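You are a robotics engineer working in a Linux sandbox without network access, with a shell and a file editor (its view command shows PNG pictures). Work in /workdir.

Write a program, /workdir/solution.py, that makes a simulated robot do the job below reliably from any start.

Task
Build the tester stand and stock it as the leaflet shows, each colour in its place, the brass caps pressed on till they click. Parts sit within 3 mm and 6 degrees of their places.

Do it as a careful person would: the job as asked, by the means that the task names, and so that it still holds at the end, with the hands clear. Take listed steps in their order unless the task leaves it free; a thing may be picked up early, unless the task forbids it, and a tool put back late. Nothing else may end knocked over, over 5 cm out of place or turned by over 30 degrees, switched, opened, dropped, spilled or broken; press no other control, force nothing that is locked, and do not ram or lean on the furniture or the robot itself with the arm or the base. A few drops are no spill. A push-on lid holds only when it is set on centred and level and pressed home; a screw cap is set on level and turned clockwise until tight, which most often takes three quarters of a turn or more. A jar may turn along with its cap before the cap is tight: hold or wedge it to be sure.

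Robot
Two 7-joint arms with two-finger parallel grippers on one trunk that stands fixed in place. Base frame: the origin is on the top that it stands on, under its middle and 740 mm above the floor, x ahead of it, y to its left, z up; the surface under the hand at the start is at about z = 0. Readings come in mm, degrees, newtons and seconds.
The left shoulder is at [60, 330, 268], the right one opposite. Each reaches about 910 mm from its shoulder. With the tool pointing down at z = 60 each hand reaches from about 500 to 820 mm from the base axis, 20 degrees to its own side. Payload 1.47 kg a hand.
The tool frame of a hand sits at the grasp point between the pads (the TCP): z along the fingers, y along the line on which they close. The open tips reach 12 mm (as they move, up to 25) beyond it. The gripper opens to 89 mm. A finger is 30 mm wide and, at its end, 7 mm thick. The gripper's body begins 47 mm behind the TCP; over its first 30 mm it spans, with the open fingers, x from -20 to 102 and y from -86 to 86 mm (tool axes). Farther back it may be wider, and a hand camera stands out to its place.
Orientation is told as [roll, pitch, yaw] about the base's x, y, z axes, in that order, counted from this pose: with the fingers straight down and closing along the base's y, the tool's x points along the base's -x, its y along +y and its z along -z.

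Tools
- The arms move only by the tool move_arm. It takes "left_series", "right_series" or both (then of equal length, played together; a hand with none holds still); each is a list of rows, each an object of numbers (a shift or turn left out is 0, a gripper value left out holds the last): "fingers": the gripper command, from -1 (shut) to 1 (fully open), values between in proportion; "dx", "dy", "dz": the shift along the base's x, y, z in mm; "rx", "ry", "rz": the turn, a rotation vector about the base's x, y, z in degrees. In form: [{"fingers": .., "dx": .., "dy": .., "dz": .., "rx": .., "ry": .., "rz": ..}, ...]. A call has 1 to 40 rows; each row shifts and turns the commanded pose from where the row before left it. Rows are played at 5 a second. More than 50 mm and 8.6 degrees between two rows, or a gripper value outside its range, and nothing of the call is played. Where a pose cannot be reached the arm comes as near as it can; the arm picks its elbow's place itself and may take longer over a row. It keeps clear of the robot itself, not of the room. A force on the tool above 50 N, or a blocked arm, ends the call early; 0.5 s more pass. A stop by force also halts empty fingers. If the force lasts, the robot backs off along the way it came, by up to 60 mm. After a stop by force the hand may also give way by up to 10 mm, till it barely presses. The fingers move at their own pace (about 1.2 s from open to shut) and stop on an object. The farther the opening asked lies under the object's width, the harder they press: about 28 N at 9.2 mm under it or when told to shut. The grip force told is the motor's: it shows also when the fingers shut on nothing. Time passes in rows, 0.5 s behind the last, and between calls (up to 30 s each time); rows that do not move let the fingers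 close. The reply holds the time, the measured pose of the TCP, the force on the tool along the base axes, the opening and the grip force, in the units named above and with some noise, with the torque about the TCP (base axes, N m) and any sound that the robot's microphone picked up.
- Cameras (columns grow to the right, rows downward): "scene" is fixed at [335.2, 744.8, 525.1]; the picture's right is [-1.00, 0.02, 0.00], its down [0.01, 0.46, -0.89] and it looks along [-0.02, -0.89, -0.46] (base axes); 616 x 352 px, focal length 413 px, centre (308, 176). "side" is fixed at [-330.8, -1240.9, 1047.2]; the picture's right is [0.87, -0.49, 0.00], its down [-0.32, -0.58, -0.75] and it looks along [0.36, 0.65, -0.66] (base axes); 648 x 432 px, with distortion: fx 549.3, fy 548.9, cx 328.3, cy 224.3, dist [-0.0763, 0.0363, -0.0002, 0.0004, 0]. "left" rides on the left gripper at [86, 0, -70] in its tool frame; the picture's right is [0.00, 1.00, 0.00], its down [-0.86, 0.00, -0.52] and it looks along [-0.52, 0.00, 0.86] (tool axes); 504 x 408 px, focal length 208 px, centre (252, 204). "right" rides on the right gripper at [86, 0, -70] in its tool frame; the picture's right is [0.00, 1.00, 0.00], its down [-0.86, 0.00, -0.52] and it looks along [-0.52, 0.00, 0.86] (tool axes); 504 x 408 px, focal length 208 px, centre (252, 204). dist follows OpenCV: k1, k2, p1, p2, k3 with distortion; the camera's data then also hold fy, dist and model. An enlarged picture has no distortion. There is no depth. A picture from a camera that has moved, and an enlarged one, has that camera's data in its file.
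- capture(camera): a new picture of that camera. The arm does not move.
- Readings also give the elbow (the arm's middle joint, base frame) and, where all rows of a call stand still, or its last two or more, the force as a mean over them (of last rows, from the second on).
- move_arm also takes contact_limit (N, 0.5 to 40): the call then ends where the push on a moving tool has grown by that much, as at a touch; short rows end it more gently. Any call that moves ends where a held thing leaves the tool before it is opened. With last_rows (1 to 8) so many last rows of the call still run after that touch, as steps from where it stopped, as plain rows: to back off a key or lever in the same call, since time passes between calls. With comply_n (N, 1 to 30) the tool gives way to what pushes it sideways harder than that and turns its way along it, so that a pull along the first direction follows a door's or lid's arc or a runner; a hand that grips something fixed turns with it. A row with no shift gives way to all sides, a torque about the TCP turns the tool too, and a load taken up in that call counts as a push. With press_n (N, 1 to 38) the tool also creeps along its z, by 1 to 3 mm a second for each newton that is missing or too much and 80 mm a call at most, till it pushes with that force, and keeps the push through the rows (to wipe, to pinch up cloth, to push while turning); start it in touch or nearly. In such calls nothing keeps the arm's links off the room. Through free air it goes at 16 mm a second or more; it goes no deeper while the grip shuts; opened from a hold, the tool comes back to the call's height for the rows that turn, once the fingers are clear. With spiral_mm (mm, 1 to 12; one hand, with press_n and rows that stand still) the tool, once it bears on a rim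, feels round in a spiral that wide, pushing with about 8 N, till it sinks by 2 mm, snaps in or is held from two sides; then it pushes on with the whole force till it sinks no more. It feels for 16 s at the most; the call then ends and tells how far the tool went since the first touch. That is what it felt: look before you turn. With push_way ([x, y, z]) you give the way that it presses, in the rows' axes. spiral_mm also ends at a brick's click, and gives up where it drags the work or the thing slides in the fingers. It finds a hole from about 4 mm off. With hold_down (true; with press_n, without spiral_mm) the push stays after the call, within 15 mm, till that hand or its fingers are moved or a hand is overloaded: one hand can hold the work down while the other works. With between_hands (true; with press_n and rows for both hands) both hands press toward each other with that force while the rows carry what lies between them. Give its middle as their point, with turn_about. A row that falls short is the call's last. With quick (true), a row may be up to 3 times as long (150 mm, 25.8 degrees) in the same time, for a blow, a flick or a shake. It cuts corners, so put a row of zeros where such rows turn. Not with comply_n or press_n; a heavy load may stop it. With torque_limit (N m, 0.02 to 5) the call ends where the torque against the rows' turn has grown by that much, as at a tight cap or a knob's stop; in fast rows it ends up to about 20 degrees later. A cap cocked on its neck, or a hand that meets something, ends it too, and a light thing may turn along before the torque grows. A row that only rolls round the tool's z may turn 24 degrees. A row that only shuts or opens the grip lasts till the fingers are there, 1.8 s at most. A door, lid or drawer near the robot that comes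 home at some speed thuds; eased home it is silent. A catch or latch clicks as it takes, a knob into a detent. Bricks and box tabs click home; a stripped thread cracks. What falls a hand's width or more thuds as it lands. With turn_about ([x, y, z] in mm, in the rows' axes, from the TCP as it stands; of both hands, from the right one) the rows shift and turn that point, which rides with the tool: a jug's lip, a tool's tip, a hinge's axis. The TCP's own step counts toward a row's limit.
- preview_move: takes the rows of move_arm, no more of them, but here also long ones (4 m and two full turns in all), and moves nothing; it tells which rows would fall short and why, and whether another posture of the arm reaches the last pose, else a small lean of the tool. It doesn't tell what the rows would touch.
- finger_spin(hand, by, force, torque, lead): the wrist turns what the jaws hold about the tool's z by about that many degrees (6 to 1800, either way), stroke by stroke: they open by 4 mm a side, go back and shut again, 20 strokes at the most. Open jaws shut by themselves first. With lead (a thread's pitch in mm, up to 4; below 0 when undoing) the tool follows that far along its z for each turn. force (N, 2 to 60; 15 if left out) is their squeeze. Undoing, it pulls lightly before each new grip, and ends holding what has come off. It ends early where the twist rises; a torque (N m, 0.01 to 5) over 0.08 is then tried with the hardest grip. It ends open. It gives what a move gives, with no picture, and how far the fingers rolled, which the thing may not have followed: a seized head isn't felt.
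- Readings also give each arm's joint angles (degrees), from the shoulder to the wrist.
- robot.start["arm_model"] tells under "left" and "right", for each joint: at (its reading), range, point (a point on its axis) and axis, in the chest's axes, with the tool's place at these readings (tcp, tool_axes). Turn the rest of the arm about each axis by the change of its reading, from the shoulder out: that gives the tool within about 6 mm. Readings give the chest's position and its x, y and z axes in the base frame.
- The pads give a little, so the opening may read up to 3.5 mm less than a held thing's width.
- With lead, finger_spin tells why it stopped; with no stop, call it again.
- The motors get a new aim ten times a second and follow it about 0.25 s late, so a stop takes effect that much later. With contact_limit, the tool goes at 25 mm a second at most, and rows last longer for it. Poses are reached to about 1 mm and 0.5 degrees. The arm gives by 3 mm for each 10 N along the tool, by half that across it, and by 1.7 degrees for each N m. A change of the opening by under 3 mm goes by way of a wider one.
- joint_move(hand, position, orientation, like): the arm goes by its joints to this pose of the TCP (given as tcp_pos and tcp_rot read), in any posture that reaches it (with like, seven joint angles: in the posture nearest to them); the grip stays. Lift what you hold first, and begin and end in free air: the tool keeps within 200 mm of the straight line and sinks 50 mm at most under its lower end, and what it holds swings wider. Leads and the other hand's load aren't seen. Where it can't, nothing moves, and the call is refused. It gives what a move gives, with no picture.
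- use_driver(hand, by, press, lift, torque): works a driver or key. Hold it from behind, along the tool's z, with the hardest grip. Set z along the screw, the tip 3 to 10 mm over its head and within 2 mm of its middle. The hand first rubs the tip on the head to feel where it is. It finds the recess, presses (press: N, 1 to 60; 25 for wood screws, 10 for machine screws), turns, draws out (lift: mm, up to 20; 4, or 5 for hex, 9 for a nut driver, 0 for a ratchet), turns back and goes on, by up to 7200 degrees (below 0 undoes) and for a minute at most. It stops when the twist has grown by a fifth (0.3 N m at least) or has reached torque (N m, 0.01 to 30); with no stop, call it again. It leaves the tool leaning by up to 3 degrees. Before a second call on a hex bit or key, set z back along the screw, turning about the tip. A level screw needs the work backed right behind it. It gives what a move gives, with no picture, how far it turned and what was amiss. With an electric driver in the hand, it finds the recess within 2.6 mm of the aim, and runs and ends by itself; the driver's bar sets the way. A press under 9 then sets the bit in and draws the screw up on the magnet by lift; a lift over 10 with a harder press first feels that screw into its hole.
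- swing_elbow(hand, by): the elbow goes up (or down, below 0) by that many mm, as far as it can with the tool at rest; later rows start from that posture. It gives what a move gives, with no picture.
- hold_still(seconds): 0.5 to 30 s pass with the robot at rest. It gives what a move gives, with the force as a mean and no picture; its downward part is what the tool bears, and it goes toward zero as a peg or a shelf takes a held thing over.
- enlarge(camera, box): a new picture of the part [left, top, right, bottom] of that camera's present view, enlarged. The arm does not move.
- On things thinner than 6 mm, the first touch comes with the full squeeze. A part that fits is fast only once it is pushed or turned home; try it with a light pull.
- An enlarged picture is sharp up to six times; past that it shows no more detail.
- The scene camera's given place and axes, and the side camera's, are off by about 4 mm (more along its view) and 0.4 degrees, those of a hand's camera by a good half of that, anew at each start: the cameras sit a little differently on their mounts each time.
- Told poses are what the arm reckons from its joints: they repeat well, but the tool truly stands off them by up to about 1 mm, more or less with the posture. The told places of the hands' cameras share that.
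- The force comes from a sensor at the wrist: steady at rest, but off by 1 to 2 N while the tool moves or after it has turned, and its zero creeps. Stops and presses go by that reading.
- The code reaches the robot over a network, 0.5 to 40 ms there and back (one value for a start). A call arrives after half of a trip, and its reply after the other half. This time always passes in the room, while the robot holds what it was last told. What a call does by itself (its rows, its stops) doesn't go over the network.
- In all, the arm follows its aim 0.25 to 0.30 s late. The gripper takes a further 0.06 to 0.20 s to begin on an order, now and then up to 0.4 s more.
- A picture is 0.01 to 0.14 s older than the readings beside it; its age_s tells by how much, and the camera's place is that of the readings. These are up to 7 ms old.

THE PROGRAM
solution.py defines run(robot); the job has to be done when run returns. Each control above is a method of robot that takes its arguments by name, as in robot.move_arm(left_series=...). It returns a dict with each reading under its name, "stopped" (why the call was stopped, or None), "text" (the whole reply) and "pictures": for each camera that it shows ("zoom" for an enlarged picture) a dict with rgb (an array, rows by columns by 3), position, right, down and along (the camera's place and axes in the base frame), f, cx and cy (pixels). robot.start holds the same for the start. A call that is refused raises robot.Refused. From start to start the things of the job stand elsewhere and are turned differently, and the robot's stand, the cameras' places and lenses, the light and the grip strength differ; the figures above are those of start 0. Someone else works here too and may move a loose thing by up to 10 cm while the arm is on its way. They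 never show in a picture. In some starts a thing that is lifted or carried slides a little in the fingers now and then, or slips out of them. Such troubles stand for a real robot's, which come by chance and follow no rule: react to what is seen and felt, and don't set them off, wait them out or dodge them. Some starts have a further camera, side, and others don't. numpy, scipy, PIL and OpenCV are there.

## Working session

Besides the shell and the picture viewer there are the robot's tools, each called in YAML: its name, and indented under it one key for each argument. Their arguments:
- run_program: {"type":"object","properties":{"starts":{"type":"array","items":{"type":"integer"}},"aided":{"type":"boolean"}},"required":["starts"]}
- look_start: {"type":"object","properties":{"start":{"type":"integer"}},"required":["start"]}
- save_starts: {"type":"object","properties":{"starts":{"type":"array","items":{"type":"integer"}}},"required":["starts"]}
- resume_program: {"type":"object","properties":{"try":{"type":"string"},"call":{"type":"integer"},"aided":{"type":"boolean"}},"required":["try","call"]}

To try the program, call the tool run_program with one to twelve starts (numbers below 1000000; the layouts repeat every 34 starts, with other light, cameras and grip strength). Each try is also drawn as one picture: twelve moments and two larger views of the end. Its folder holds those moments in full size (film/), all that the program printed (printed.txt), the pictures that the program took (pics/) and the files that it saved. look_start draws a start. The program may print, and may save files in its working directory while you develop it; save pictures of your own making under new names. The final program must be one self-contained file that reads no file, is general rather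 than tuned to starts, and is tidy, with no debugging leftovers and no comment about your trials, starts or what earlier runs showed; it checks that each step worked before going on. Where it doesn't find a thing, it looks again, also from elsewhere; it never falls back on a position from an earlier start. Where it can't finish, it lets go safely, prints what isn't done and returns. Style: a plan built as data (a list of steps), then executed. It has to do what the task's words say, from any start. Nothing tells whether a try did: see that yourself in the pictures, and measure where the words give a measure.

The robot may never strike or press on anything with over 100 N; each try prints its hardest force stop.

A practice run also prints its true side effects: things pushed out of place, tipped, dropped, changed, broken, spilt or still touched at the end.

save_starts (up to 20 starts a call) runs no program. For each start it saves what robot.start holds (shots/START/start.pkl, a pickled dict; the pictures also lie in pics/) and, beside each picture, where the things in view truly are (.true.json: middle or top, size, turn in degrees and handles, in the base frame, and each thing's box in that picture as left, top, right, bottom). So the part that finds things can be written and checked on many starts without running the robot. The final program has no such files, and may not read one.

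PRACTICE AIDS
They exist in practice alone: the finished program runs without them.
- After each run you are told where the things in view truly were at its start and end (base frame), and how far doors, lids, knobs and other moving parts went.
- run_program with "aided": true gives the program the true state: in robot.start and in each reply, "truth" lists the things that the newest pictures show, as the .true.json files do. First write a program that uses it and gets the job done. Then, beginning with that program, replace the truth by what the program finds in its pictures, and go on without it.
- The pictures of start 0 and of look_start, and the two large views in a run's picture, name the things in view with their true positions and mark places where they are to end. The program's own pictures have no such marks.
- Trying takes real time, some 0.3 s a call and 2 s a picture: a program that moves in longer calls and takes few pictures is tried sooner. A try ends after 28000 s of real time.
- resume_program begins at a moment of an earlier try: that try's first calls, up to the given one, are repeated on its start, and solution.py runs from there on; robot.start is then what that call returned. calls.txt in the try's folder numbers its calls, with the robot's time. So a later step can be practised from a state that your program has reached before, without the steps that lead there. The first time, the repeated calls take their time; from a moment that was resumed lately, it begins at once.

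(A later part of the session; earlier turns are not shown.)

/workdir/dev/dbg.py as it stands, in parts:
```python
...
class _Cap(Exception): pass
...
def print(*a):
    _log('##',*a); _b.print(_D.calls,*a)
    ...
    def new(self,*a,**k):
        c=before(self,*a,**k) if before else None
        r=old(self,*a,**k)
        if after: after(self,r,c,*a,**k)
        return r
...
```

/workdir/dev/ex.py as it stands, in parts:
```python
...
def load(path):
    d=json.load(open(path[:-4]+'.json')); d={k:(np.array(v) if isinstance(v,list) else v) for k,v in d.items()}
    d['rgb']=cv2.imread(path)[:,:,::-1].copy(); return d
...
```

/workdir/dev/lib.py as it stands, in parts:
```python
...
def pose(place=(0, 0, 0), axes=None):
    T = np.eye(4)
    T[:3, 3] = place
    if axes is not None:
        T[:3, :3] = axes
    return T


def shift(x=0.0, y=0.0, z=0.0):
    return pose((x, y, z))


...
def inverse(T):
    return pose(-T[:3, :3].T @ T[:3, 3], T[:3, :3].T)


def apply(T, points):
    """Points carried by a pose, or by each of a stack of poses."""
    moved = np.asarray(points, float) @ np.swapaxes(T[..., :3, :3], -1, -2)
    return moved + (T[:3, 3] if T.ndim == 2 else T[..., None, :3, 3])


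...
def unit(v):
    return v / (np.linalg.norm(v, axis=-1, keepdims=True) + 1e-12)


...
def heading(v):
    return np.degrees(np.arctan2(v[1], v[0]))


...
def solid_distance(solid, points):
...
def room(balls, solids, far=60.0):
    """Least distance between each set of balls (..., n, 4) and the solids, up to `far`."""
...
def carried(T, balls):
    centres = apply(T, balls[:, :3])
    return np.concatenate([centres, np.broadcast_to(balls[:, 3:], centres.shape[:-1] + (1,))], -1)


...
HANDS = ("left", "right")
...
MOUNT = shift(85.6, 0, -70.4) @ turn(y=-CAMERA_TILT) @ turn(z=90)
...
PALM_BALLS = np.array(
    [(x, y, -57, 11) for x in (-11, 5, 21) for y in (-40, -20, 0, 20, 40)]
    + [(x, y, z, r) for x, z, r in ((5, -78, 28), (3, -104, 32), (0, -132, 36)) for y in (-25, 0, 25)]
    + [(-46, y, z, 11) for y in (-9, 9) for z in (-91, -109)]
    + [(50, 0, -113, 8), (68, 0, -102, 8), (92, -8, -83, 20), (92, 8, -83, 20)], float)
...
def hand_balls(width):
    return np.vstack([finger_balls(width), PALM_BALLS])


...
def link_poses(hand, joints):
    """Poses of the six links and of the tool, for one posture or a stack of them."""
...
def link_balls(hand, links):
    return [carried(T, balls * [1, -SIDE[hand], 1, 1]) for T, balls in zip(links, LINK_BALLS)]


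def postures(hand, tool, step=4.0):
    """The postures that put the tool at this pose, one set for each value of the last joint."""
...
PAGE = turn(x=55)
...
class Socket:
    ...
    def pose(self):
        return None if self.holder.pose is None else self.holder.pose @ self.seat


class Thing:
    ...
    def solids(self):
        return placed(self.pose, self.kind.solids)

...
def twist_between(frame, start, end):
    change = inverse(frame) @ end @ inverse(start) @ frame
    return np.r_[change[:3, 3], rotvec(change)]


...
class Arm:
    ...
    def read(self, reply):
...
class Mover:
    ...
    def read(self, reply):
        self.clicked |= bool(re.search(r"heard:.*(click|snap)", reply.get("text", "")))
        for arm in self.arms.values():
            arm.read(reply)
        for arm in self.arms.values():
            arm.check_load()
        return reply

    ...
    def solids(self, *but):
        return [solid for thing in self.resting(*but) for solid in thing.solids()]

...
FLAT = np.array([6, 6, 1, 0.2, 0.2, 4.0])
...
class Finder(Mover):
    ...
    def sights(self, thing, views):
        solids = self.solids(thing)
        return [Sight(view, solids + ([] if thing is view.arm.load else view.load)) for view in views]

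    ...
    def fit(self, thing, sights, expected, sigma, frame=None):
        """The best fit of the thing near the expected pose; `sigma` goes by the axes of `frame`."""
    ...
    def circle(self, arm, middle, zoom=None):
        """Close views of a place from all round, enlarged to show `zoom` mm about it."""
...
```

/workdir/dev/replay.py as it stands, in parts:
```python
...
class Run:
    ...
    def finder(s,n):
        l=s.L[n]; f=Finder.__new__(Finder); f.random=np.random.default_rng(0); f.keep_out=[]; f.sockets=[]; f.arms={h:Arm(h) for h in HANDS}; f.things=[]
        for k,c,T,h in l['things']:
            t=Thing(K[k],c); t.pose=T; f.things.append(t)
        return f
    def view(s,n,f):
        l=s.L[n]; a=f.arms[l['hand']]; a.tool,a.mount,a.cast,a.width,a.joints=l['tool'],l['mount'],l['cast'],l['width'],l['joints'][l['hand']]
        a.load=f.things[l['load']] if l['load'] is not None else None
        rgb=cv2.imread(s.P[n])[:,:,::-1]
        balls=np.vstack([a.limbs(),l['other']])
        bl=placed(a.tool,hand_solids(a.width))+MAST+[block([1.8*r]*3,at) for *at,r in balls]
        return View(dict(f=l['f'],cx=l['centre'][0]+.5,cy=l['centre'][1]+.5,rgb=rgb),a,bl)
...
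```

```bash
cd /workdir && awk '$1>=172 && $1<=335' runs/031_start45/log.txt | grep -E "PICK|##|DRAG|EXAMINED|play|TEXT" | cut -c1-200; echo; awk '$1>=127 && $1<=175' runs/031_start41/log.txt | grep -E "PICK|##|DRAG|EXAMINED|play|TEXT" | cut -c1-200; cd dev; python3 replay.py 031_start45 174 177 191 193 207 209 031_start41 130 132
```

```text
 172  358 EXAMINED pink serum bottle ([485.0, 171.0, 43.0], 46)
 172  358 PICK pink serum bottle [485. 171.  43.] tilt 45 left 1.2 w30 lean -30 to [ 480. -243.  123.] tilt 0
 176  396   play l 3 [  0.1   0.3 -68.   -0.1   0.    0.1] w46.2 F [0.1 0.  0.2] err [-0.   0.2 -0.3 -0.  -0.2  0. ] moved [ -0.2  -0.2 -68.1] 
 178  400   play l 8 [ -0.   -0.1 -22.   -0.    0.    0. ] w46.2 F [-0.2  0.2  0.2] err [0. 0. 0. 0. 0. 0.] moved [  0.2   0.2 -16.9] stopped in row 8 (left hand): the force on the tool changed by as 
 178  400 ## pink serum bottle at -31 mm: something is in the way of the pink serum bottle
 179  402   play l 6 [ 0.  0. 90.  0.  0.  0.] w46.2 F [ 0.2  0.1 -0.1] err [-0.2 -0.8  0.2  0.2  0.3  0. ] moved [-0.2 -0.8 90.2] 
 180  404   play l 1 [0. 0. 0. 0. 0. 0.] w88.8 F [ 0.3  0.2 -0.1] err [ 0.  -0.8  0.1  0.2  0.3  0. ] moved [ 0.2  0.  -0.1] 
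 189  423 EXAMINED pink serum bottle ([489.0, 170.0, 40.0], 51)
 189  423 PICK pink serum bottle [489. 170.  40.] tilt 51 left 2.2 w30 lean -30 to [ 480. -243.  123.] tilt 0
 192  461   play l 3 [  1.1  -0.4 -67.8   0.    0.   -0. ] w45.9 F [-0.4 -0.2  0.6] err [ 0.5 -0.   0.6 -0.  -0.4  0. ] moved [  0.9  -0.1 -67.3] 
 194  464   play l 8 [  0.8  -0.1 -22.3   0.2   1.7  -0.2] w45.9 F [-0.1  0.1 -0.2] err [0. 0. 0. 0. 0. 0.] moved [-0.1  0.3 -1.9] stopped in row 3 (left hand): the force on the tool changed by as muc
 194  464 ## pink serum bottle at -31 mm: something is in the way of the pink serum bottle
 195  466   play l 6 [ 0.  0. 70.  0.  0.  0.] w45.9 F [ 0.   0.1 -0.3] err [ 0.   0.3  0.6  0.3  0.3 -0. ] moved [ 0.   0.3 70.6] 
 196  468   play l 1 [0. 0. 0. 0. 0. 0.] w88.8 F [-0.2  0.2  0.1] err [ 0.1  0.2  0.5  0.3  0.4 -0. ] moved [ 0.1 -0.1 -0.1] 
 205  487 EXAMINED pink serum bottle ([491.0, 169.0, 38.0], 56)
 205  487 PICK pink serum bottle [491. 169.  38.] tilt 55 left 2.4 w30 lean -37 to [ 480. -243.  123.] tilt 0
 208  522   play l 3 [ -0.1   0.  -77.9   0.    0.   -0. ] w45.9 F [-0.7  0.1  1.4] err [-0.  -0.1  0.9 -0.2 -0.1  0.1] moved [ -0.5  -0.7 -77.3] 
 210  525   play l 8 [  0.1  -0.1 -22.1   0.    0.   -0. ] w45.9 F [-0.2 -0.1 -0.3] err [0. 0. 0. 0. 0. 0.] moved [ 0.   0.3 -2.9] stopped in row 3 (left hand): the force on the tool changed by as muc
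 210  525 ## pink serum bottle at -31 mm: something is in the way of the pink serum bottle
 211  528   play l 6 [ 0.  0. 80.  0.  0.  0.] w45.9 F [-0.1 -0.1 -0.3] err [-0.2 -0.6 -0.2  0.3  0.4 -0. ] moved [-0.2 -0.6 79.8] 
 212  530   play l 1 [0. 0. 0. 0. 0. 0.] w88.8 F [ 0.   0.  -0.3] err [-0.2 -0.5 -0.3  0.3  0.4 -0. ] moved [ 0.   0.1 -0.1] 
 231  566 PICK green serum bottle [249. 138.  58.] tilt 0 right 0.3 w30 lean 0 to [ 541. -252.  123.] tilt 0
 235  604   play r 3 [ -0.8   0.3 -78.6   0.    0.   -0. ] w45.5 F [0.1 0.1 0.4] err [-0.5 -0.3  0.4 -0.2  0.1 -0.2] moved [ -0.8  -0.6 -78.3] 
 237  608   play r 8 [  0.2   0.1 -22.1   0.    0.   -0. ] w45.5 F [-0.3  0.   0.4] err [-0.6 -0.   0.3 -0.2  0.  -0.2] moved [  0.1   0.4 -22.3] 
 238  610   play r 1 [0. 0. 0. 0. 0. 0.] w30.0 F [ 0.  -0.1  0.6] err [-0.6 -0.   0.3 -0.2  0.  -0.2] moved [0. 0. 0.] 
 239  613   play r 8 [  0.   0. 120.   0.   0.   0.] w30.0 F [ 0.1  0.1 -0.7] err [-0.6  0.2 -0.  -0.2  0.  -0.2] moved [  0.    0.2 119.7] 
 243  623   play r 1 [  0.6   0.2 -29.8   0.   -0.2   0. ] w30.0 F [-0.2 -0.1 -1. ] err [ 0.2 -0.2 -0.5  0.1  0.2  0.1] moved [  0.4   0.7 -29.7] 
 246  630   play r 21 [  0.    0.  -20.7   0.    0.    0. ] w30.0 F [0.1 0.2 0.1] err [ 0.  -0.   0.   0.1  0.2  0.1] moved [ -0.2   0.2 -20.2] 
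 247  631   play r 4 [0. 0. 0. 0. 0. 0.] w30.0 F [-1.3 -0.3  6.8] err [0. 0. 0. 0. 0. 0.] moved [ 0.5  0.  -0.1] 
 249  634   play r 1 [0. 0. 0. 0. 0. 0.] w38.1 F [-0.2  0.   0.2] err [ 0.  -0.1 -0.1  0.   0.   0. ] moved [ 0.  -0.1 -0.1] 
 250  636   play r 7 [  0.   0. 100.   0.   0.   0.] w38.1 F [-0.2 -0.2 -0.2] err [ 0.5 -0.3  0.1 -0.  -0.  -0.1] moved [  0.5  -0.2 100.2] 
 252  636 PICK yellow serum bottle [218. 268.  48.] tilt 0 right 0.4 w30 lean -8 to [ 602. -262.  124.] tilt 0
 256  649   play r 3 [  0.1   0.8 -78.1  -0.   -0.   -0. ] w45.9 F [ 0.2 -0.2  0. ] err [ 0.2 -0.2 -0.2  0.  -0.1  0. ] moved [ -0.1   0.4 -78.4] 
 258  653   play r 8 [ -0.3  -0.1 -22.4   0.    0.    0. ] w45.9 F [-0.2  0.1  0.2] err [-0.1  0.6 -0.1  0.  -0.2  0. ] moved [ -0.6   0.7 -22.3] 
 259  654   play r 1 [0. 0. 0. 0. 0. 0.] w30.0 F [ 0.  -0.4  0.2] err [ 0.2  0.1  0.2  0.1 -0.2  0. ] moved [ 0.3 -0.5  0.3] 
 260  657   play r 8 [  0.   0. 130.   0.   0.   0.] w29.6 F [-0.2  0.  -0.9] err [ 0.   0.2 -0.3 -0.2 -0.   0.1] moved [ -0.2   0.1 129.5] 
 265  667   play r 2 [  1.   -0.  -59.9  -0.3   0.   -0.2] w29.6 F [ 0.1 -0.3 -0.8] err [0.2 0.7 0.3 0.1 0.  0.3] moved [  0.4   0.5 -59.9] 
 268  669   play r 1 [-0.5 -0.6 -1.1 -0.1 -0.  -0. ] w29.6 F [ 0.  -0.2 -0.7] err [-0.2  0.4 -0.1  0.3  0.   0.3] moved [-0.8 -0.9 -1.4] 
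 269  674   play r 20 [  0.    0.  -19.7   0.    0.    0. ] w29.6 F [-0.1 -0.2 -0.2] err [0.2 0.7 0.1 0.3 0.  0.3] moved [  0.4   0.3 -19.5] 
 270  675   play r 4 [0. 0. 0. 0. 0. 0.] w29.6 F [-2.6  0.5  7.7] err [0. 0. 0. 0. 0. 0.] moved [ 0.8 -0.1 -0.2] 
 272  678   play r 1 [0. 0. 0. 0. 0. 0.] w37.7 F [-0.1 -0.1  0. ] err [ 0.   0.  -0.1  0.   0.   0. ] moved [ 0.   0.  -0.1] 
 273  680   play r 7 [  0.   0. 100.   0.   0.   0.] w37.7 F [ 0.   0.2 -0.4] err [0.4 0.  0.2 0.  0.  0. ] moved [  0.4   0.  100.3] 
 284  701 EXAMINED pink serum bottle ([492.0, 169.0, 37.0], 58)
 284  701 DRAG pink serum bottle [492. 169.  37.] 0.4 [ 0. 40.  0.]
 289  744   play r 3 [ -0.5   0.7 -68.    0.1  -0.   -0.2] w0.0 F [-0.1  0.   0.1] err [ 0.  -0.   0.2 -0.2 -0.   0.2] moved [ -0.3   0.7 -67.3] 
 291  747   play r 8 [  0.    0.1 -22.1   0.   -0.1  -0. ] w0.0 F [ 0.3  0.  -0.3] err [ 0.2  0.   0.1 -0.2  0.   0.2] moved [  0.2   0.1 -22.3] 
 292  749   play r 8 [ 0.  0. -8.  0.  0.  0.] w0.0 F [-0.4 -0.1  0.5] err [0. 0. 0. 0. 0. 0.] moved [-0.3  0.1 -3.4] stopped in row 7 (right hand): the force on the tool changed by as much as was ask
 293  754   play r 23 [ 0. 40. -0.  0.  0.  0.] w0.0 F [-0.3  0.1  1.8] err [0. 0. 0. 0. 0. 0.] moved [-0.4 39.7 -2.1] 
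 295  757   play r 6 [ 0.  0. 90.  0.  0.  0.] w0.0 F [-0.3 -0.3 -0.2] err [-0.2  0.4 -0.4  0.1  0.1  0. ] moved [-0.2  0.4 89.6] 
 296  760   play r 1 [0. 0. 0. 0. 0. 0.] w88.8 F [-0.5  0.1 -0.2] err [ 0.2 -0.3  0.1  0.1  0.1  0. ] moved [ 0.4 -0.7  0.5] 
 306  782 EXAMINED pink serum bottle ([491.0, 189.0, 33.0], 64)
 306  782 PICK pink serum bottle [491. 189.  33.] tilt 63 left 3.2 w30 lean -45 to [ 480. -243.  123.] tilt 0
 309  806   play l 3 [  0.2   0.1 -77.8  -0.1   0.    0.1] w45.9 F [-0.1 -0.1  0.1] err [ 0.3 -0.1 -0.2  0.2 -0.1 -0.1] moved [  0.3   0.1 -78. ] 
 311  809   play l 8 [  0.    0.1 -21.9  -0.    0.    0. ] w45.9 F [-0.5 -0.1  0. ] err [-0.4  0.   0.2  0.2 -0.2 -0.3] moved [ -0.6   0.2 -21.5] 
 312  811   play l 1 [0. 0. 0. 0. 0. 0.] w30.0 F [-0.4  0.5  0.4] err [ 0.  -0.3  0.2 -0.1 -0.1 -0.2] moved [ 0.4 -0.3  0. ] 
 313  813   play l 8 [  0.   0. 120.   0.   0.   0.] w30.0 F [ 0.   0.1 -0.7] err [ 0.3 -0.1  0.6 -0.2 -0.2 -0.1] moved [  0.3   0.2 120.4] 
 317  820 ## pink serum bottle at -31 mm: the base is not where it was
 323  831   play l 4 [   0.3   -0.4 -111.9   -0.1   -0.     0. ] w30.0 F [ 0.1  0.3 -1.1] err [ 0.   0.1 -0.3 -0.  -0.1 -0. ] moved [   0.6   -0.4 -112.4] 
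 324  834   play l 10 [  0.   0. -10.   0.   0.   0.] w30.0 F [-0.6  0.2  0.4] err [0. 0. 0. 0. 0. 0.] moved [ 0.1 -0.5 -7.7] stopped in row 10 (left hand): the force on the tool changed by as much as
 325  835   play l 1 [0. 0. 0. 0. 0. 0.] w37.7 F [-0.2  0.  -0.1] err [0. 0. 0. 0. 0. 0.] moved [0. 0. 0.] 
 326  837   play l 7 [  0.   0. 100.   0.   0.   0.] w37.7 F [-0.4  0.2 -0.3] err [ 0.4  0.6 -0.1 -0.1 -0.1 -0. ] moved [ 0.4  0.6 99.9] 
 329  840   play l 1 [0. 0. 0. 0. 0. 0.] w88.4 F [0.  0.3 0. ] err [ 0.1  0.1 -0.4  0.   0.   0. ] moved [-0.3 -0.5 -0.3] 
 330  840 PICK pink serum bottle [320.  49.  57.] tilt 0 left 0.8 w30 lean 8 to [ 480. -243.  123.] tilt 0
 334  848   play l 2 [ -0.2   0.1 -47.7  -0.    0.   -0. ] w46.2 F [0.2 0.1 0.1] err [-0.4 -0.1 -0.5  0.  -0.1  0.1] moved [ -0.7  -0.1 -48.1] 

 127  235 EXAMINED purple serum bottle ([495.0, 190.0, 39.0], 54)
 127  235 PICK purple serum bottle [495. 190.  39.] tilt 53 left 1.5 w30 lean -37 to [123. -96. 123.] tilt 0
 131  256   play l 3 [  0.   -0.3 -68.    0.1   0.   -0.1] w45.5 F [0.1 0.  0.1] err [-0.  -0.2 -0.3 -0.2 -0.   0.1] moved [ -0.4   0.1 -67.7] 
 133  259   play l 8 [  0.1  -0.  -21.8  -0.    0.    0. ] w45.5 F [-0.3 -0.2  0.3] err [0. 0. 0. 0. 0. 0.] moved [  0.8   0.5 -15.7] stopped in row 8 (left hand): the force on the tool changed by as 
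 133  259 ## purple serum bottle at -93 mm: something is in the way of the purple serum bottle
 134  260   play l 6 [ 0.  0. 90.  0.  0.  0.] w45.5 F [-0.3 -0.2  0.1] err [-1.  -0.6  0.2  0.3  0.   0. ] moved [-1.  -0.6 90.2] 
 135  262   play l 1 [0. 0. 0. 0. 0. 0.] w88.4 F [-0.4  0.   0.1] err [-0.7 -0.9  0.5  0.3  0.  -0.1] moved [ 0.3 -0.3  0.3] 
 144  278 EXAMINED purple serum bottle ([495.0, 190.0, 38.0], 55)
 144  278 PICK purple serum bottle [495. 190.  38.] tilt 55 left 1.7 w30 lean -37 to [123. -96. 123.] tilt 0
 147  286   play l 3 [  0.   -0.  -68.    0.   -0.   -0.1] w46.0 F [-0.7  0.2 -0.1] err [ 0.1 -0.6 -0.2 -0.  -0.   0.1] moved [  0.   -0.3 -67.7] 
 149  289   play l 8 [  0.1  -0.2 -22.2  -0.   -0.    0. ] w46.0 F [-1.3 -0.5  2.1] err [ 0.2 -0.2  0.8 -0.1 -0.6  0.1] moved [  0.3   0.3 -21.2] 
 150  291   play l 1 [0. 0. 0. 0. 0. 0.] w29.6 F [-1.6 -0.2  3.3] err [ 0.1  0.1 -0.1  0.  -0.4 -0. ] moved [-0.1  0.3 -0.9] 
 151  293   play l 8 [  0.   0. 120.   0.   0.   0.] w29.6 F [ 0.  -0.1 -0.9] err [-0.1  0.4 -0.6  0.1 -0.   0.1] moved [ -0.2   0.3 119.5] 
 156  302   play l 1 [  4.3  -2.1 -28.8   1.7   3.5  -0. ] w29.6 F [-0.2 -0.1 -0.6] err [ 0.6  0.1 -0.1 -0.1 -0.1 -0.1] moved [  4.7  -2.  -28.8] 
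 159  308   play l 21 [  0.    0.  -20.9   0.    0.    0. ] w29.6 F [0.4 0.4 0.5] err [ 0.1 -0.2  0.1 -0.  -0.1 -0.1] moved [ -0.5  -0.3 -20.7] 
 160  309   play l 4 [0. 0. 0. 0. 0. 0.] w29.6 F [-0.5  1.9  7.2] err [0. 0. 0. 0. 0. 0.] moved [ 0.2 -0.5 -0.2] 
 162  311   play l 1 [0. 0. 0. 0. 0. 0.] w37.7 F [-0.1  0.2  0. ] err [ 0.   0.1 -0.1  0.   0.   0. ] moved [ 0.   0.1 -0.1] 
 163  313   play l 6 [ 0.  0. 90.  0.  0.  0.] w37.7 F [ 0.3 -0.2 -0.1] err [ 0.  -0.1 -0.5 -0.  -0.1 -0. ] moved [ 0.  -0.2 89.6] 
 165  313 PICK pink serum bottle [378. 134.  57.] tilt 0 left 0.4 w30 lean 0 to [185. -89. 123.] tilt 0
 169  322   play l 3 [  0.2   1.  -78.3  -0.   -0.    0. ] w45.5 F [-0.2 -0.2  0.4] err [ 0.4  0.4 -0.2  0.2  0.1 -0. ] moved [  0.3   1.2 -78.6] 
 171  325   play l 8 [ -0.1  -0.1 -22.   -0.    0.   -0. ] w45.5 F [-0.1  0.  -0.2] err [ 0.3 -0.6 -0.5  0.3  0.1 -0. ] moved [ -0.2  -1.1 -22.3] 
 172  326   play l 1 [0. 0. 0. 0. 0. 0.] w29.6 F [-0.7 -0.1  0.1] err [ 0.3 -0.6 -0.4 -0.1  0.   0.1] moved [0.  0.  0.1] 
 173  328   play l 8 [  0.   0. 120.   0.   0.   0.] w29.6 F [-0.1  0.2 -1.1] err [ 0.4  0.2  0.2 -0.1  0.   0.1] moved [  0.1   0.8 120.6] 
```

View /workdir/m.png

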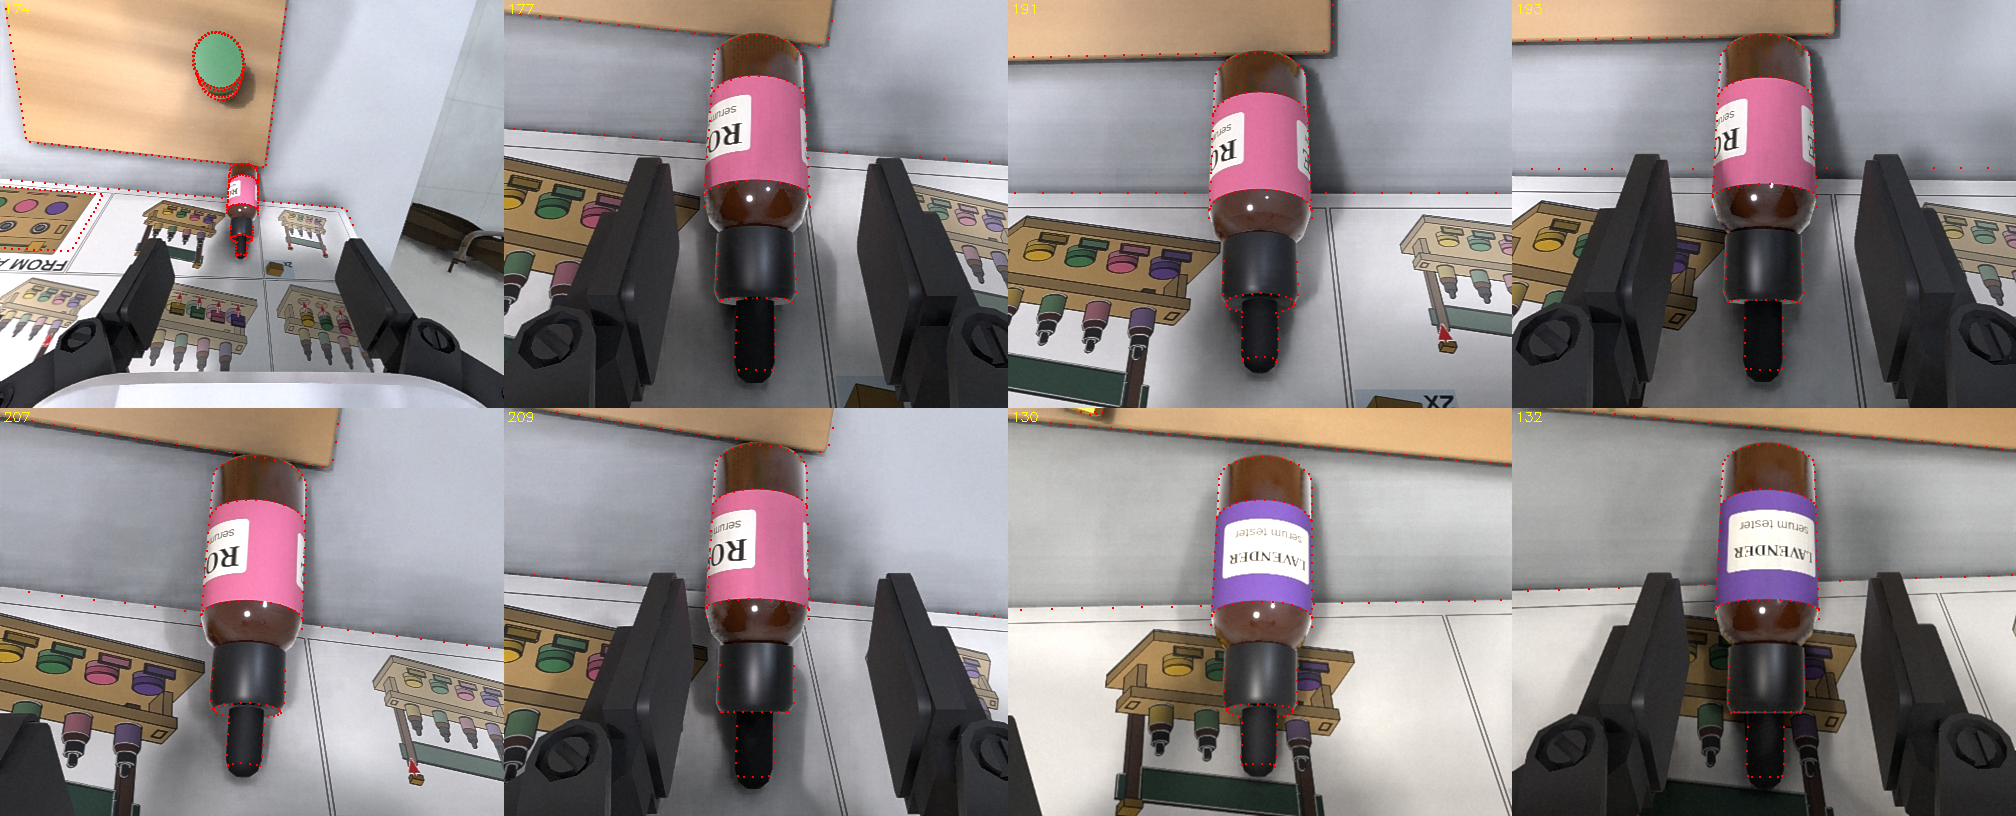

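```bash
cd /workdir && awk '$1>=313 && $1<=318' runs/031_start45/log.txt | cut -c1-200 | head -30; awk '$1>=172 && $1<=178' runs/031_start45/log.txt | cut -c1-160 | tail -32
```

```text
 313  813   play l 8 [  0.   0. 120.   0.   0.   0.] w30.0 F [ 0.   0.1 -0.7] err [ 0.3 -0.1  0.6 -0.2 -0.2 -0.1] moved [  0.3   0.2 120.4] 
 314  816   swing l [19, 21, 11, 98, 18, 85, -70] [429.  34. 186.] dq 1
 315  820   swing l [37, 36, 8, 82, 48, 52, 86] [ 484. -227.  205.] dq 1
 317  820   fit pink serum bottle [316, 317] 51/55 n134 GRIPPED [-0.5  0.3  0.3  0.2  0.  -0.8] 
 317  820   fit pink serum bottle [316, 317] 63/70 n141 SLID [-3.2  0.6  4.5  0.1  1.3 -0.6] 
 317  820   fit pink serum bottle [316, 317] 75/69 n140 SLIPPED [-2.1  0.2  3.1  0.2  8.4 -1.5] 
 317  820   fit base [316, 317] 72/2 n56 FIRM [-0.3 -0.7  0.8 -0.1  0.1  0. ] 
 317  820   fit base [316, 317] 24/51 n101 FLAT [ 0.3 -3.3  0.3 -0.   0.   7.9] BAD
 317  820 ## pink serum bottle at -31 mm: the base is not where it was
 318  822   swing l [34, 31, 6, 80, 36, 67, 78] [ 490. -162.  241.] dq 0
 172  358   fit purple name plate [166, 168, 170, 172] 0/0 n0 STILL [0. 0. 0. 0. 0. 0.] BAD
 172  358   fit pink name plate [166, 168, 170, 172] 0/0 n0 STILL [0. 0. 0. 0. 0. 0.] BAD
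 172  358   fit green name plate [166, 168, 170, 172] 0/0 n0 STILL [0. 0. 0. 0. 0. 0.] BAD
 172  358   fit yellow name plate [166, 168, 170, 172] 0/0 n0 STILL [-0.  0.  0.  0.  0.  0.] BAD
 172  358   fit forked post [166, 168, 170, 172] 0/0 n0 STILL [0. 0. 0. 0. 0. 0.] BAD
 172  358   fit forked post [166, 168, 170, 172] 0/0 n0 STILL [0. 0. 0. 0. 0. 0.] BAD
 172  358   fit header sign [166, 168, 170, 172] 0/0 n0 STILL [-0.  0.  0.  0.  0.  0.] BAD
 172  358   fit purple serum bottle [166, 168, 170, 172] 0/0 n0 STILL [ 0. -0.  0.  0.  0.  0.] BAD
 172  358   fit pink serum bottle [166, 168, 170, 172] 64/93 n391 STILL [-0. -0. -0.  0.  0.  0.] 
 172  358   fit green serum bottle [166, 168, 170, 172] 48/1 n21 STILL [ 0.4 -0.2 -0.2  0.  -0.  -0. ] BAD
 172  358   fit yellow serum bottle [166, 168, 170, 172] 55/60 n45 STILL [ 0.6 -0.1 -0.5  0.  -0.  -0. ] 
 172  358   fit purple cream jar [166, 168, 170, 172] 0/0 n0 STILL [0. 0. 0. 0. 0. 0.] BAD
 172  358   fit pink cream jar [166, 168, 170, 172] 0/0 n0 STILL [ 0.  0. -0.  0.  0.  0.] BAD
 172  358   fit green cream jar [166, 168, 170, 172] 64/81 n484 STILL [-0.3  0.2 -0.3 -0.  -0.  -0. ] 
 172  358   fit yellow cream jar [166, 168, 170, 172] 0/0 n0 STILL [ 0.  0. -0.  0.  0.  0.] BAD
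 172  358   fit brass cap [166, 168, 170, 172] 0/0 n0 STILL [ 0.  0. -0.  0.  0.  0.] BAD
 172  358   fit brass cap [166, 168, 170, 172] 0/0 n0 STILL [ 0. -0. -0.  0.  0.  0.] BAD
 172  358 EXAMINED pink serum bottle ([485.0, 171.0, 43.0], 46)
 172  358 PICK pink serum bottle [485. 171.  43.] tilt 45 left 1.2 w30 lean -30 to [ 480. -243.  123.] tilt 0
 173  392   swing l [10, 15, 11, 109, -2, 73, -150] [486. 169. 151.] dq 1
 174  392   fit leaflet [174] 54/60 n66 STILL [ 0.3 -0.2 -0.1 -0.  -0.1 -0.2] 
 174  392   fit board [174] 83/90 n73 STILL [-0.5 -0.5 -0.1 -0.   0.   0. ] 
 174  392   fit green cream jar [174] 62/87 n124 STILL [-0.4  0.3  0.2  0.   0.  -0. ] 
 175  392   fit pink serum bottle [175] 77/86 n97 STILL [ 0.1  0.3 -0.  -0.   0.   0.1] 
 175  392   fit pink serum bottle [175] 77/86 n97 LOOSE [ 0.2  0.3 -0.5 -0.1  0.2  0.1] 
 176  396   play l 3 [  0.1   0.3 -68.   -0.1   0.    0.1] w46.2 F [0.1 0.  0.2] err [-0.   0.2 -0.3 -0.  -0.2  0. ] moved [ -0.2  -0.2 -68.1] 
 177  396   fit pink serum bottle [177] 78/75 n91 STILL [-0.1 -0.2  0.   0.  -0.  -0. ] 
 177  396   fit pink serum bottle [177] 78/76 n91 LOOSE [-0.2 -0.3  0.2  0.  -0.2 -0. ] 
 177  396   fit pink serum bottle [175, 177] 79/88 n188 STILL [ 0.1  0.1 -0.1 -0.   0.   0. ] 
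 177  396   fit pink serum bottle [175, 177] 79/88 n188 LOOSE [ 0.1  0.2 -0.3 -0.   0.2  0. ] 
 178  400   play l 8 [ -0.   -0.1 -22.   -0.    0.    0. ] w46.2 F [-0.2  0.2  0.2] err [0. 0. 0. 0. 0. 0.] moved [  0.2   0.2 -16.9] stopped in row 8 (left han
 178  400 ## pink serum bottle at -31 mm: something is in the way of the pink serum bottle
```

```bash
cd /workdir/dev && cat > t22.py <<'E'
from replay import *
def at(run,n,dz):
    R=Run(run); l=R.L[n]; f=R.finder(n); tool=shift(z=dz)@l['tool']
    lf=f.things[1]; B=hand_balls(l['width']); W=carried(tool,B)
    d=np.min([solid_distance(s,W[:,:3])-W[:,3] for s in lf.solids()],0); k=np.argsort(d)[:3]
    limbs=link_balls(l['hand'],link_poses(l['hand'],l['joints'][l['hand']]))
    print(run,n,'tool z',tool[:3,2].round(2),'x',tool[:3,0].round(2),'leaflet',lf.pose[:3,3],'%.1f'%heading(lf.pose[:3,0]),[(B[i].tolist(),round(d[i],1)) for i in k],'wrist',round(float(room(limbs[5],lf.solids()))))
    v=R.view(n,f); ft=f.fit(lf,f.sights(lf,[R.view(m,f) for m in R.L if n-3<=m<=n]),lf.pose,FLAT); print('   refit',twist_between(lf.pose,lf.pose,ft.pose),round(ft.edges,2),ft.count)
at('031_start45',177,-16.9); at('031_start45',193,-1.9); at('031_start45',209,-2.9); at('031_start45',310,-21.5); at('031_start41',132,-15.7); at('031_start41',148,-21.2)
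E
python3 t22.py; python3 replay.py 031_start45 316 317; python3 - <<'E'
import json
for f in ('000_left','000_right'):
    print(open(f'/workdir/start0/pics/{f}.json').read()[:300])
E
```

```text
031_start45 177 tool z [-0.3  0.1 -1. ] x [-0.9 -0.1  0.3] leaflet [488.5  95.4   0.5] -89.9 [([-46.0, -9.0, -91.0, 11.0], np.float64(9.6)), ([-12.5, -26.1, 19.947573071428735, 3.0], np.float64(10.3)), ([-46.0, 9.0, -91.0, 11.0], np.float64(12.6))] wrist 60
   refit [ 8.9  0.4  0.2 -0.  -0.  -0.2] 0.73 88.38685846781244
031_start45 193 tool z [-0.4  0.  -0.9] x [-0.9  0.   0.4] leaflet [496.1  87.8  -0.2] -91.0 [([-46.0, 9.0, -91.0, 11.0], np.float64(12.9)), ([-46.0, -9.0, -91.0, 11.0], np.float64(13.0)), ([-46.0, 9.0, -109.0, 11.0], np.float64(17.3))] wrist 49
   refit [-0.1  0.5  0.2 -0.   0.  -0. ] 0.58 22.101618867584744
031_start45 209 tool z [-0.3  0.2 -0.9] x [-0.9 -0.2  0.3] leaflet [501.6  87.5  -0.4] -92.1 [([-46.0, -9.0, -91.0, 11.0], np.float64(16.2)), ([-46.0, -9.0, -109.0, 11.0], np.float64(20.7)), ([-12.5, -25.95, 19.986129408056932, 3.0], np.float64(21.9))] wrist 53
   refit [-0.2 -0.4 -0.1  0.  -0.  -0.1] 0.64 22.160280822244882
031_start45 310 tool z [-0.3  0.1 -0.9] x [-0.9 -0.1  0.3] leaflet [504.6  90.8   0.1] -92.5 [([-46.0, -9.0, -91.0, 11.0], np.float64(5.9)), ([-46.0, 9.0, -91.0, 11.0], np.float64(8.6)), ([-46.0, -9.0, -109.0, 11.0], np.float64(10.7))] wrist 55
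   refit [-1.6  3.7  0.2 -0.   0.  -0.9] 0.72 20.062155759709338
031_start41 132 tool z [-0.3  0.1 -0.9] x [-0.9 -0.1  0.3] leaflet [507.5 157.    2.5] -85.8 [([-46.0, -9.0, -91.0, 11.0], np.float64(13.2)), ([-46.0, 9.0, -91.0, 11.0], np.float64(15.1)), ([-12.5, -25.75, 20.03683487172158, 3.0], np.float64(15.6))] wrist 60
   refit [ 0.4 -0.2  0.6 -0.   0.  -0.1] 0.64 119.27536545719457
031_start41 148 tool z [-0.3  0.1 -0.9] x [-0.9 -0.1  0.3] leaflet [507.5 157.    2.5] -85.8 [([-46.0, -9.0, -91.0, 11.0], np.float64(5.6)), ([-46.0, 9.0, -91.0, 11.0], np.float64(7.5)), ([-46.0, -9.0, -109.0, 11.0], np.float64(10.9))] wrist 56
   refit [-0.6  2.1  0.4 -0.   0.  -0.3] 0.76 24.791321961851228
{"position": [300.9, -54.9, 378.6], "right": [0.0025, 1.0, 0.0011], "down": [0.856, -0.0027, 0.5171], "along": [0.5171, -0.0003, -0.856], "f": 208.2, "cx": 252.0, "cy": 204.0, "age_s": 0.037}
{"position": [272.3, -531.4, 385.3], "right": [0.0012, 1.0, -0.0002], "down": [0.8561, -0.001, 0.5169], "along": [0.5169, -0.0008, -0.8561], "f": 208.2, "cx": 252.0, "cy": 204.0, "age_s": 0.032}
```

```bash
cd /workdir/dev && cat > t22.py <<'E'
from replay import *
def at(run,n,dz,what):
    R=Run(run); l=R.L[n]; f=R.finder(n); tool=shift(z=dz)@l['tool']
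    lf=f.things[1]
    ft=f.fit(lf,f.sights(lf,[R.view(m,f) for m in R.L if n-4<=m<=n]),lf.pose,FLAT)
    P=inverse(tool)@ft.pose@PAGE@shift(z=4); nrm=-P[:3,2]; d=nrm@P[:3,3]
    B=hand_balls(l['width']); top=apply(P,[(x,297,0) for x in (-210,210)]); e=unit(top[1]-top[0]); near=top[0]-e*(e@top[0])
    print(run,n,what,'n',nrm.round(2).tolist(),'d %.1f'%d,'model h %.1f'%(B[:,:3]@nrm+B[:,3]).max(),'top edge',near,'q7 %.0f'%l['joints'][l['hand']][6])
at('031_start45',177,-16.9,'hit'); at('031_start45',193,-1.9,'hit'); at('031_start45',209,-2.9,'hit'); at('031_start45',310,-21.5,'free'); at('031_start41',132,-15.7,'hit'); at('031_start41',148,-21.2,'2N')
E
python3 t22.py; python3 - <<'E'
from PIL import Image
import glob
fs=sorted(glob.glob('/workdir/runs/031_start45/film/*')); print([f.split('/')[-1] for f in fs])
ims=[]
for r in ('031_start45','031_start41','031_start46'):
    ims.append(Image.open(f'/workdir/runs/{r}/pics/000_scene.png').resize((924,528),Image.BICUBIC))
W=Image.new('RGB',(1848,1056))
for k,im in enumerate(ims): W.paste(im,((k%2)*924,(k//2)*528))
W.paste(Image.open('/workdir/m.png').resize((924,374)),(924,528))
W.save('/workdir/m2.png')
E
```

```text
031_start45 177 hit n [-0.93, -0.17, 0.32] d 36.1 model h 26.0 top edge [-115.2    2.5 -219.7] q7 -149
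031_start45 193 hit n [-0.97, 0.0, 0.25] d 43.0 model h 32.9 top edge [-101.2   -0.  -220.5] q7 -159
031_start45 209 hit n [-0.91, -0.32, 0.25] d 46.4 model h 32.9 top edge [-115.4   12.7 -217.9] q7 -145
031_start45 310 free n [-0.95, -0.16, 0.27] d 39.0 model h 31.5 top edge [-113.    13.5 -243.7] q7 -156
031_start41 132 hit n [-0.94, -0.11, 0.32] d 39.0 model h 26.2 top edge [-119.8   21.2 -224. ] q7 -153
031_start41 148 2N n [-0.95, -0.1, 0.3] d 35.5 model h 28.7 top edge [-112.6   23.1 -233.7] q7 -155
['00_0s.png', '01_74s.png', '02_101s.png', '03_145s.png', '04_228s.png', '05_291s.png', '06_457s.png', '07_599s.png', '08_866s.png', '09_1187s.png', '10_1317s.png', '11_1496s.png']
```

View /workdir/m2.png

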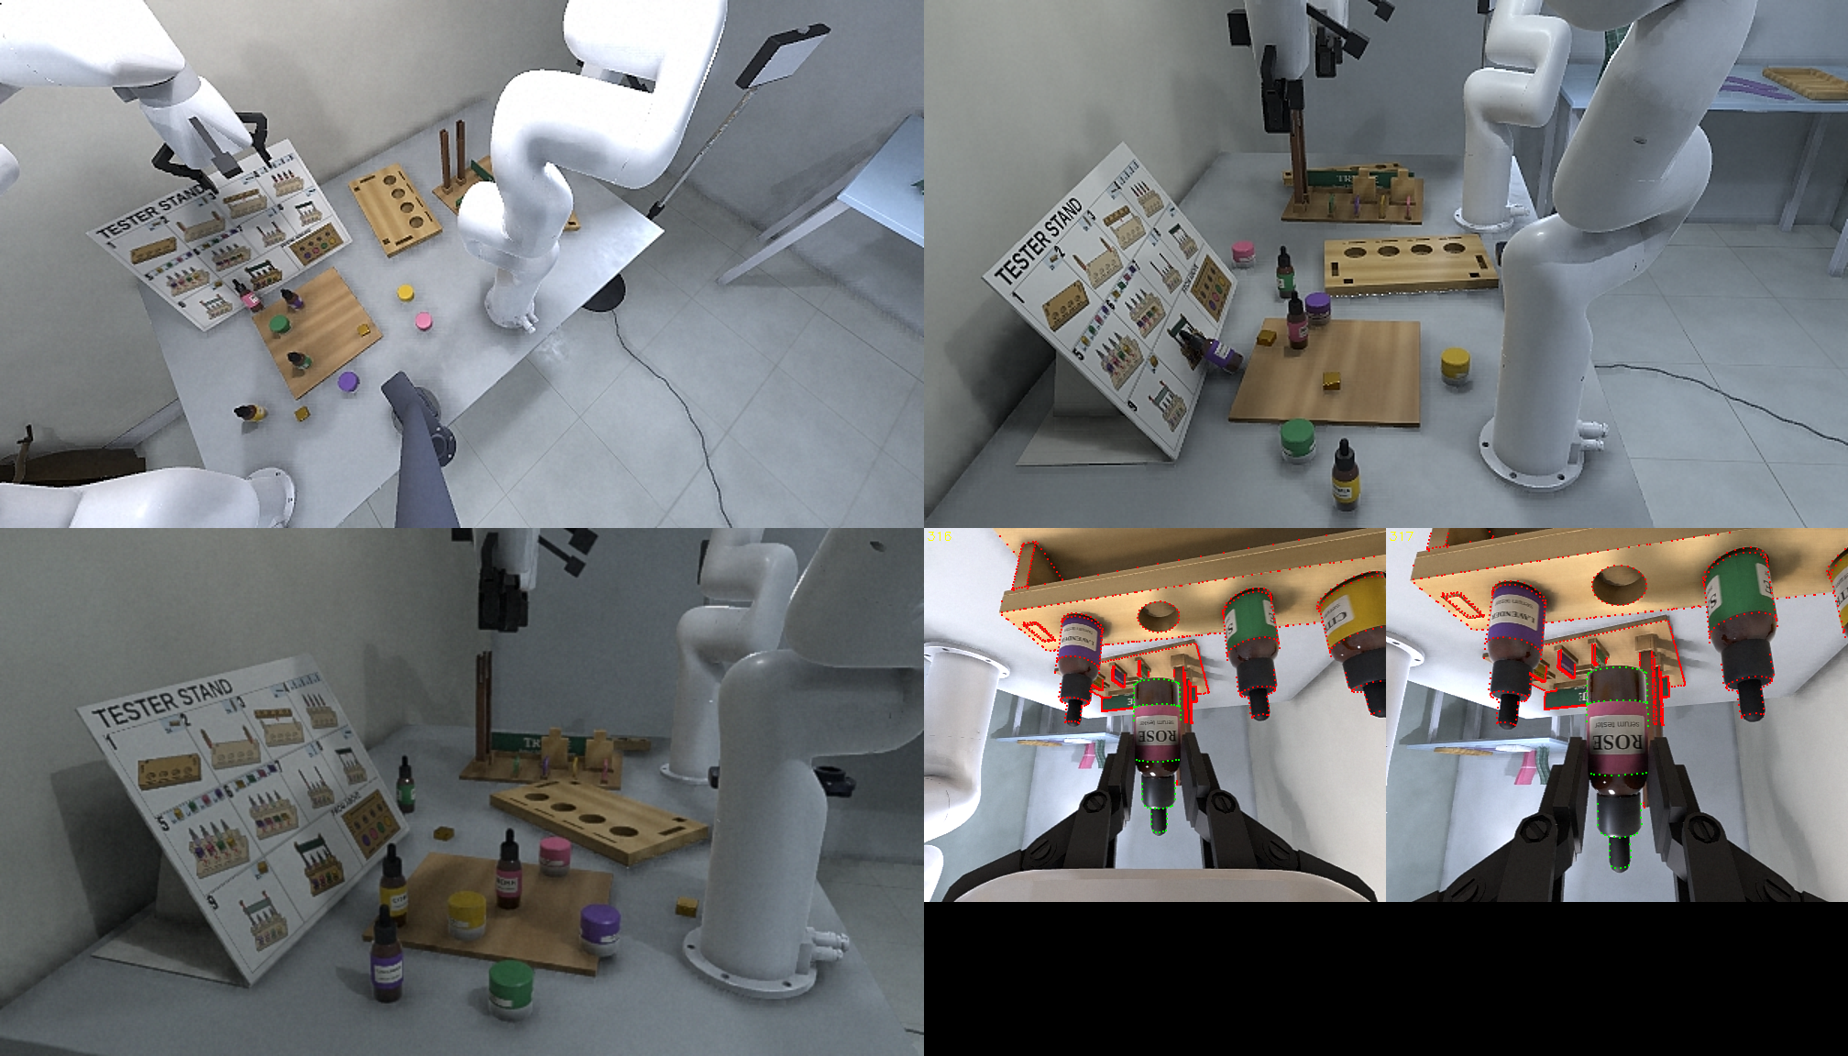

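```bash
cd /workdir/dev && cat > t22.py <<'E'
from replay import *
def at(run,n,dz,what):
    R=Run(run); l=R.L[n]; f=R.finder(n); tool=shift(z=dz)@l['tool']; h=l['hand']
    lf=f.things[1]
    ft=f.fit(lf,f.sights(lf,[R.view(m,f) for m in R.L if n-4<=m<=n]),lf.pose,FLAT); lf.pose=ft.pose
    J=postures(h,tool,1.0); j=J[np.argmin(((J-l['joints'][h])**2).sum(1))]
    L=link_poses(h,j); limbs=link_balls(h,L)
    print(run,n,what,j.round(),[round(float(room(x,lf.solids(),200.))) for x in limbs],'wrist in tool',apply(inverse(tool),L[5][:3,3]))
at('031_start45',177,-16.9,'hit'); at('031_start45',193,-1.9,'hit'); at('031_start45',209,-2.9,'hit'); at('031_start45',310,-21.5,'free'); at('031_start41',132,-15.7,'hit'); at('031_start41',148,-21.2,'2N')
E
python3 t22.py; python3 - <<'E'
from replay import *
import json
ims=[]
for r in ('031_start41','031_start46','031_start49','031_start47'):
    d=f'/workdir/runs/{r}/pics/'
    c=json.load(open(d+'000_scene.json')); im=cv2.imread(d+'000_scene.png'); S=6
    im=cv2.resize(np.clip(im*1.5,0,255).astype(np.uint8),None,fx=S,fy=S,interpolation=cv2.INTER_CUBIC)
    best=None
    for h in HANDS:
        k=json.load(open(d+f'000_{h}.json')); cam=pose(k['position'],np.array([k['right'],k['down'],k['along']]).T); tool=cam@inverse(MOUNT)
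        C=pose(c['position'],np.array([c['right'],c['down'],c['along']]).T)
        P=apply(inverse(C)@tool,PALM_BALLS[:,:3]); uv=(P[:,:2]/P[:,2:]*c['f']+[c['cx'],c['cy']])*S
        if best is None or P[:,2].mean()<best[0]: best=(P[:,2].mean(),uv,PALM_BALLS[:,3]/P[:,2]*c['f']*S)
    _,uv,rr=best
    for (u,v),q in zip(uv,rr): cv2.circle(im,(int(u),int(v)),int(q),(0,0,255),1)
    u,v=uv.mean(0).astype(int); im=cv2.copyMakeBorder(im,400,400,400,400,0); ims.append(im[v+400-300:v+400+400,u+400-350:u+400+350].copy())
cv2.imwrite('/workdir/m.png',np.hstack(ims)[::2,::2].copy() if 0 else cv2.resize(np.hstack(ims),None,fx=.65,fy=.65,interpolation=cv2.INTER_AREA))
E
```

```text
031_start45 177 hit [  10.   23.   11.  114.   -4.   61. -149.] [200, 200, 200, 200, 124, 50] wrist in tool [  65.1   39.1 -246.8]
031_start45 193 hit [  -4.   27.   25.  108.   -5.   67. -159.] [200, 200, 200, 200, 114, 45] wrist in tool [  71.    27.2 -246.8]
031_start45 209 hit [  28.   28.   -6.  104.   -2.   71. -145.] [200, 200, 200, 200, 125, 49] wrist in tool [  62.3   43.6 -246.8]
031_start45 310 free [  15.   27.    4.  109.   -4.   64. -155.] [200, 200, 200, 200, 123, 45] wrist in tool [  68.9   32.1 -246.8]
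031_start41 132 hit [  14.   24.    5.  112.   -3.   62. -153.] [200, 200, 200, 200, 127, 53] wrist in tool [  67.7   34.5 -246.8]
031_start41 148 2N [  18.   26.   -0.  110.    0.   64. -155.] [200, 200, 200, 200, 120, 45] wrist in tool [  68.9   32.1 -246.8]
```

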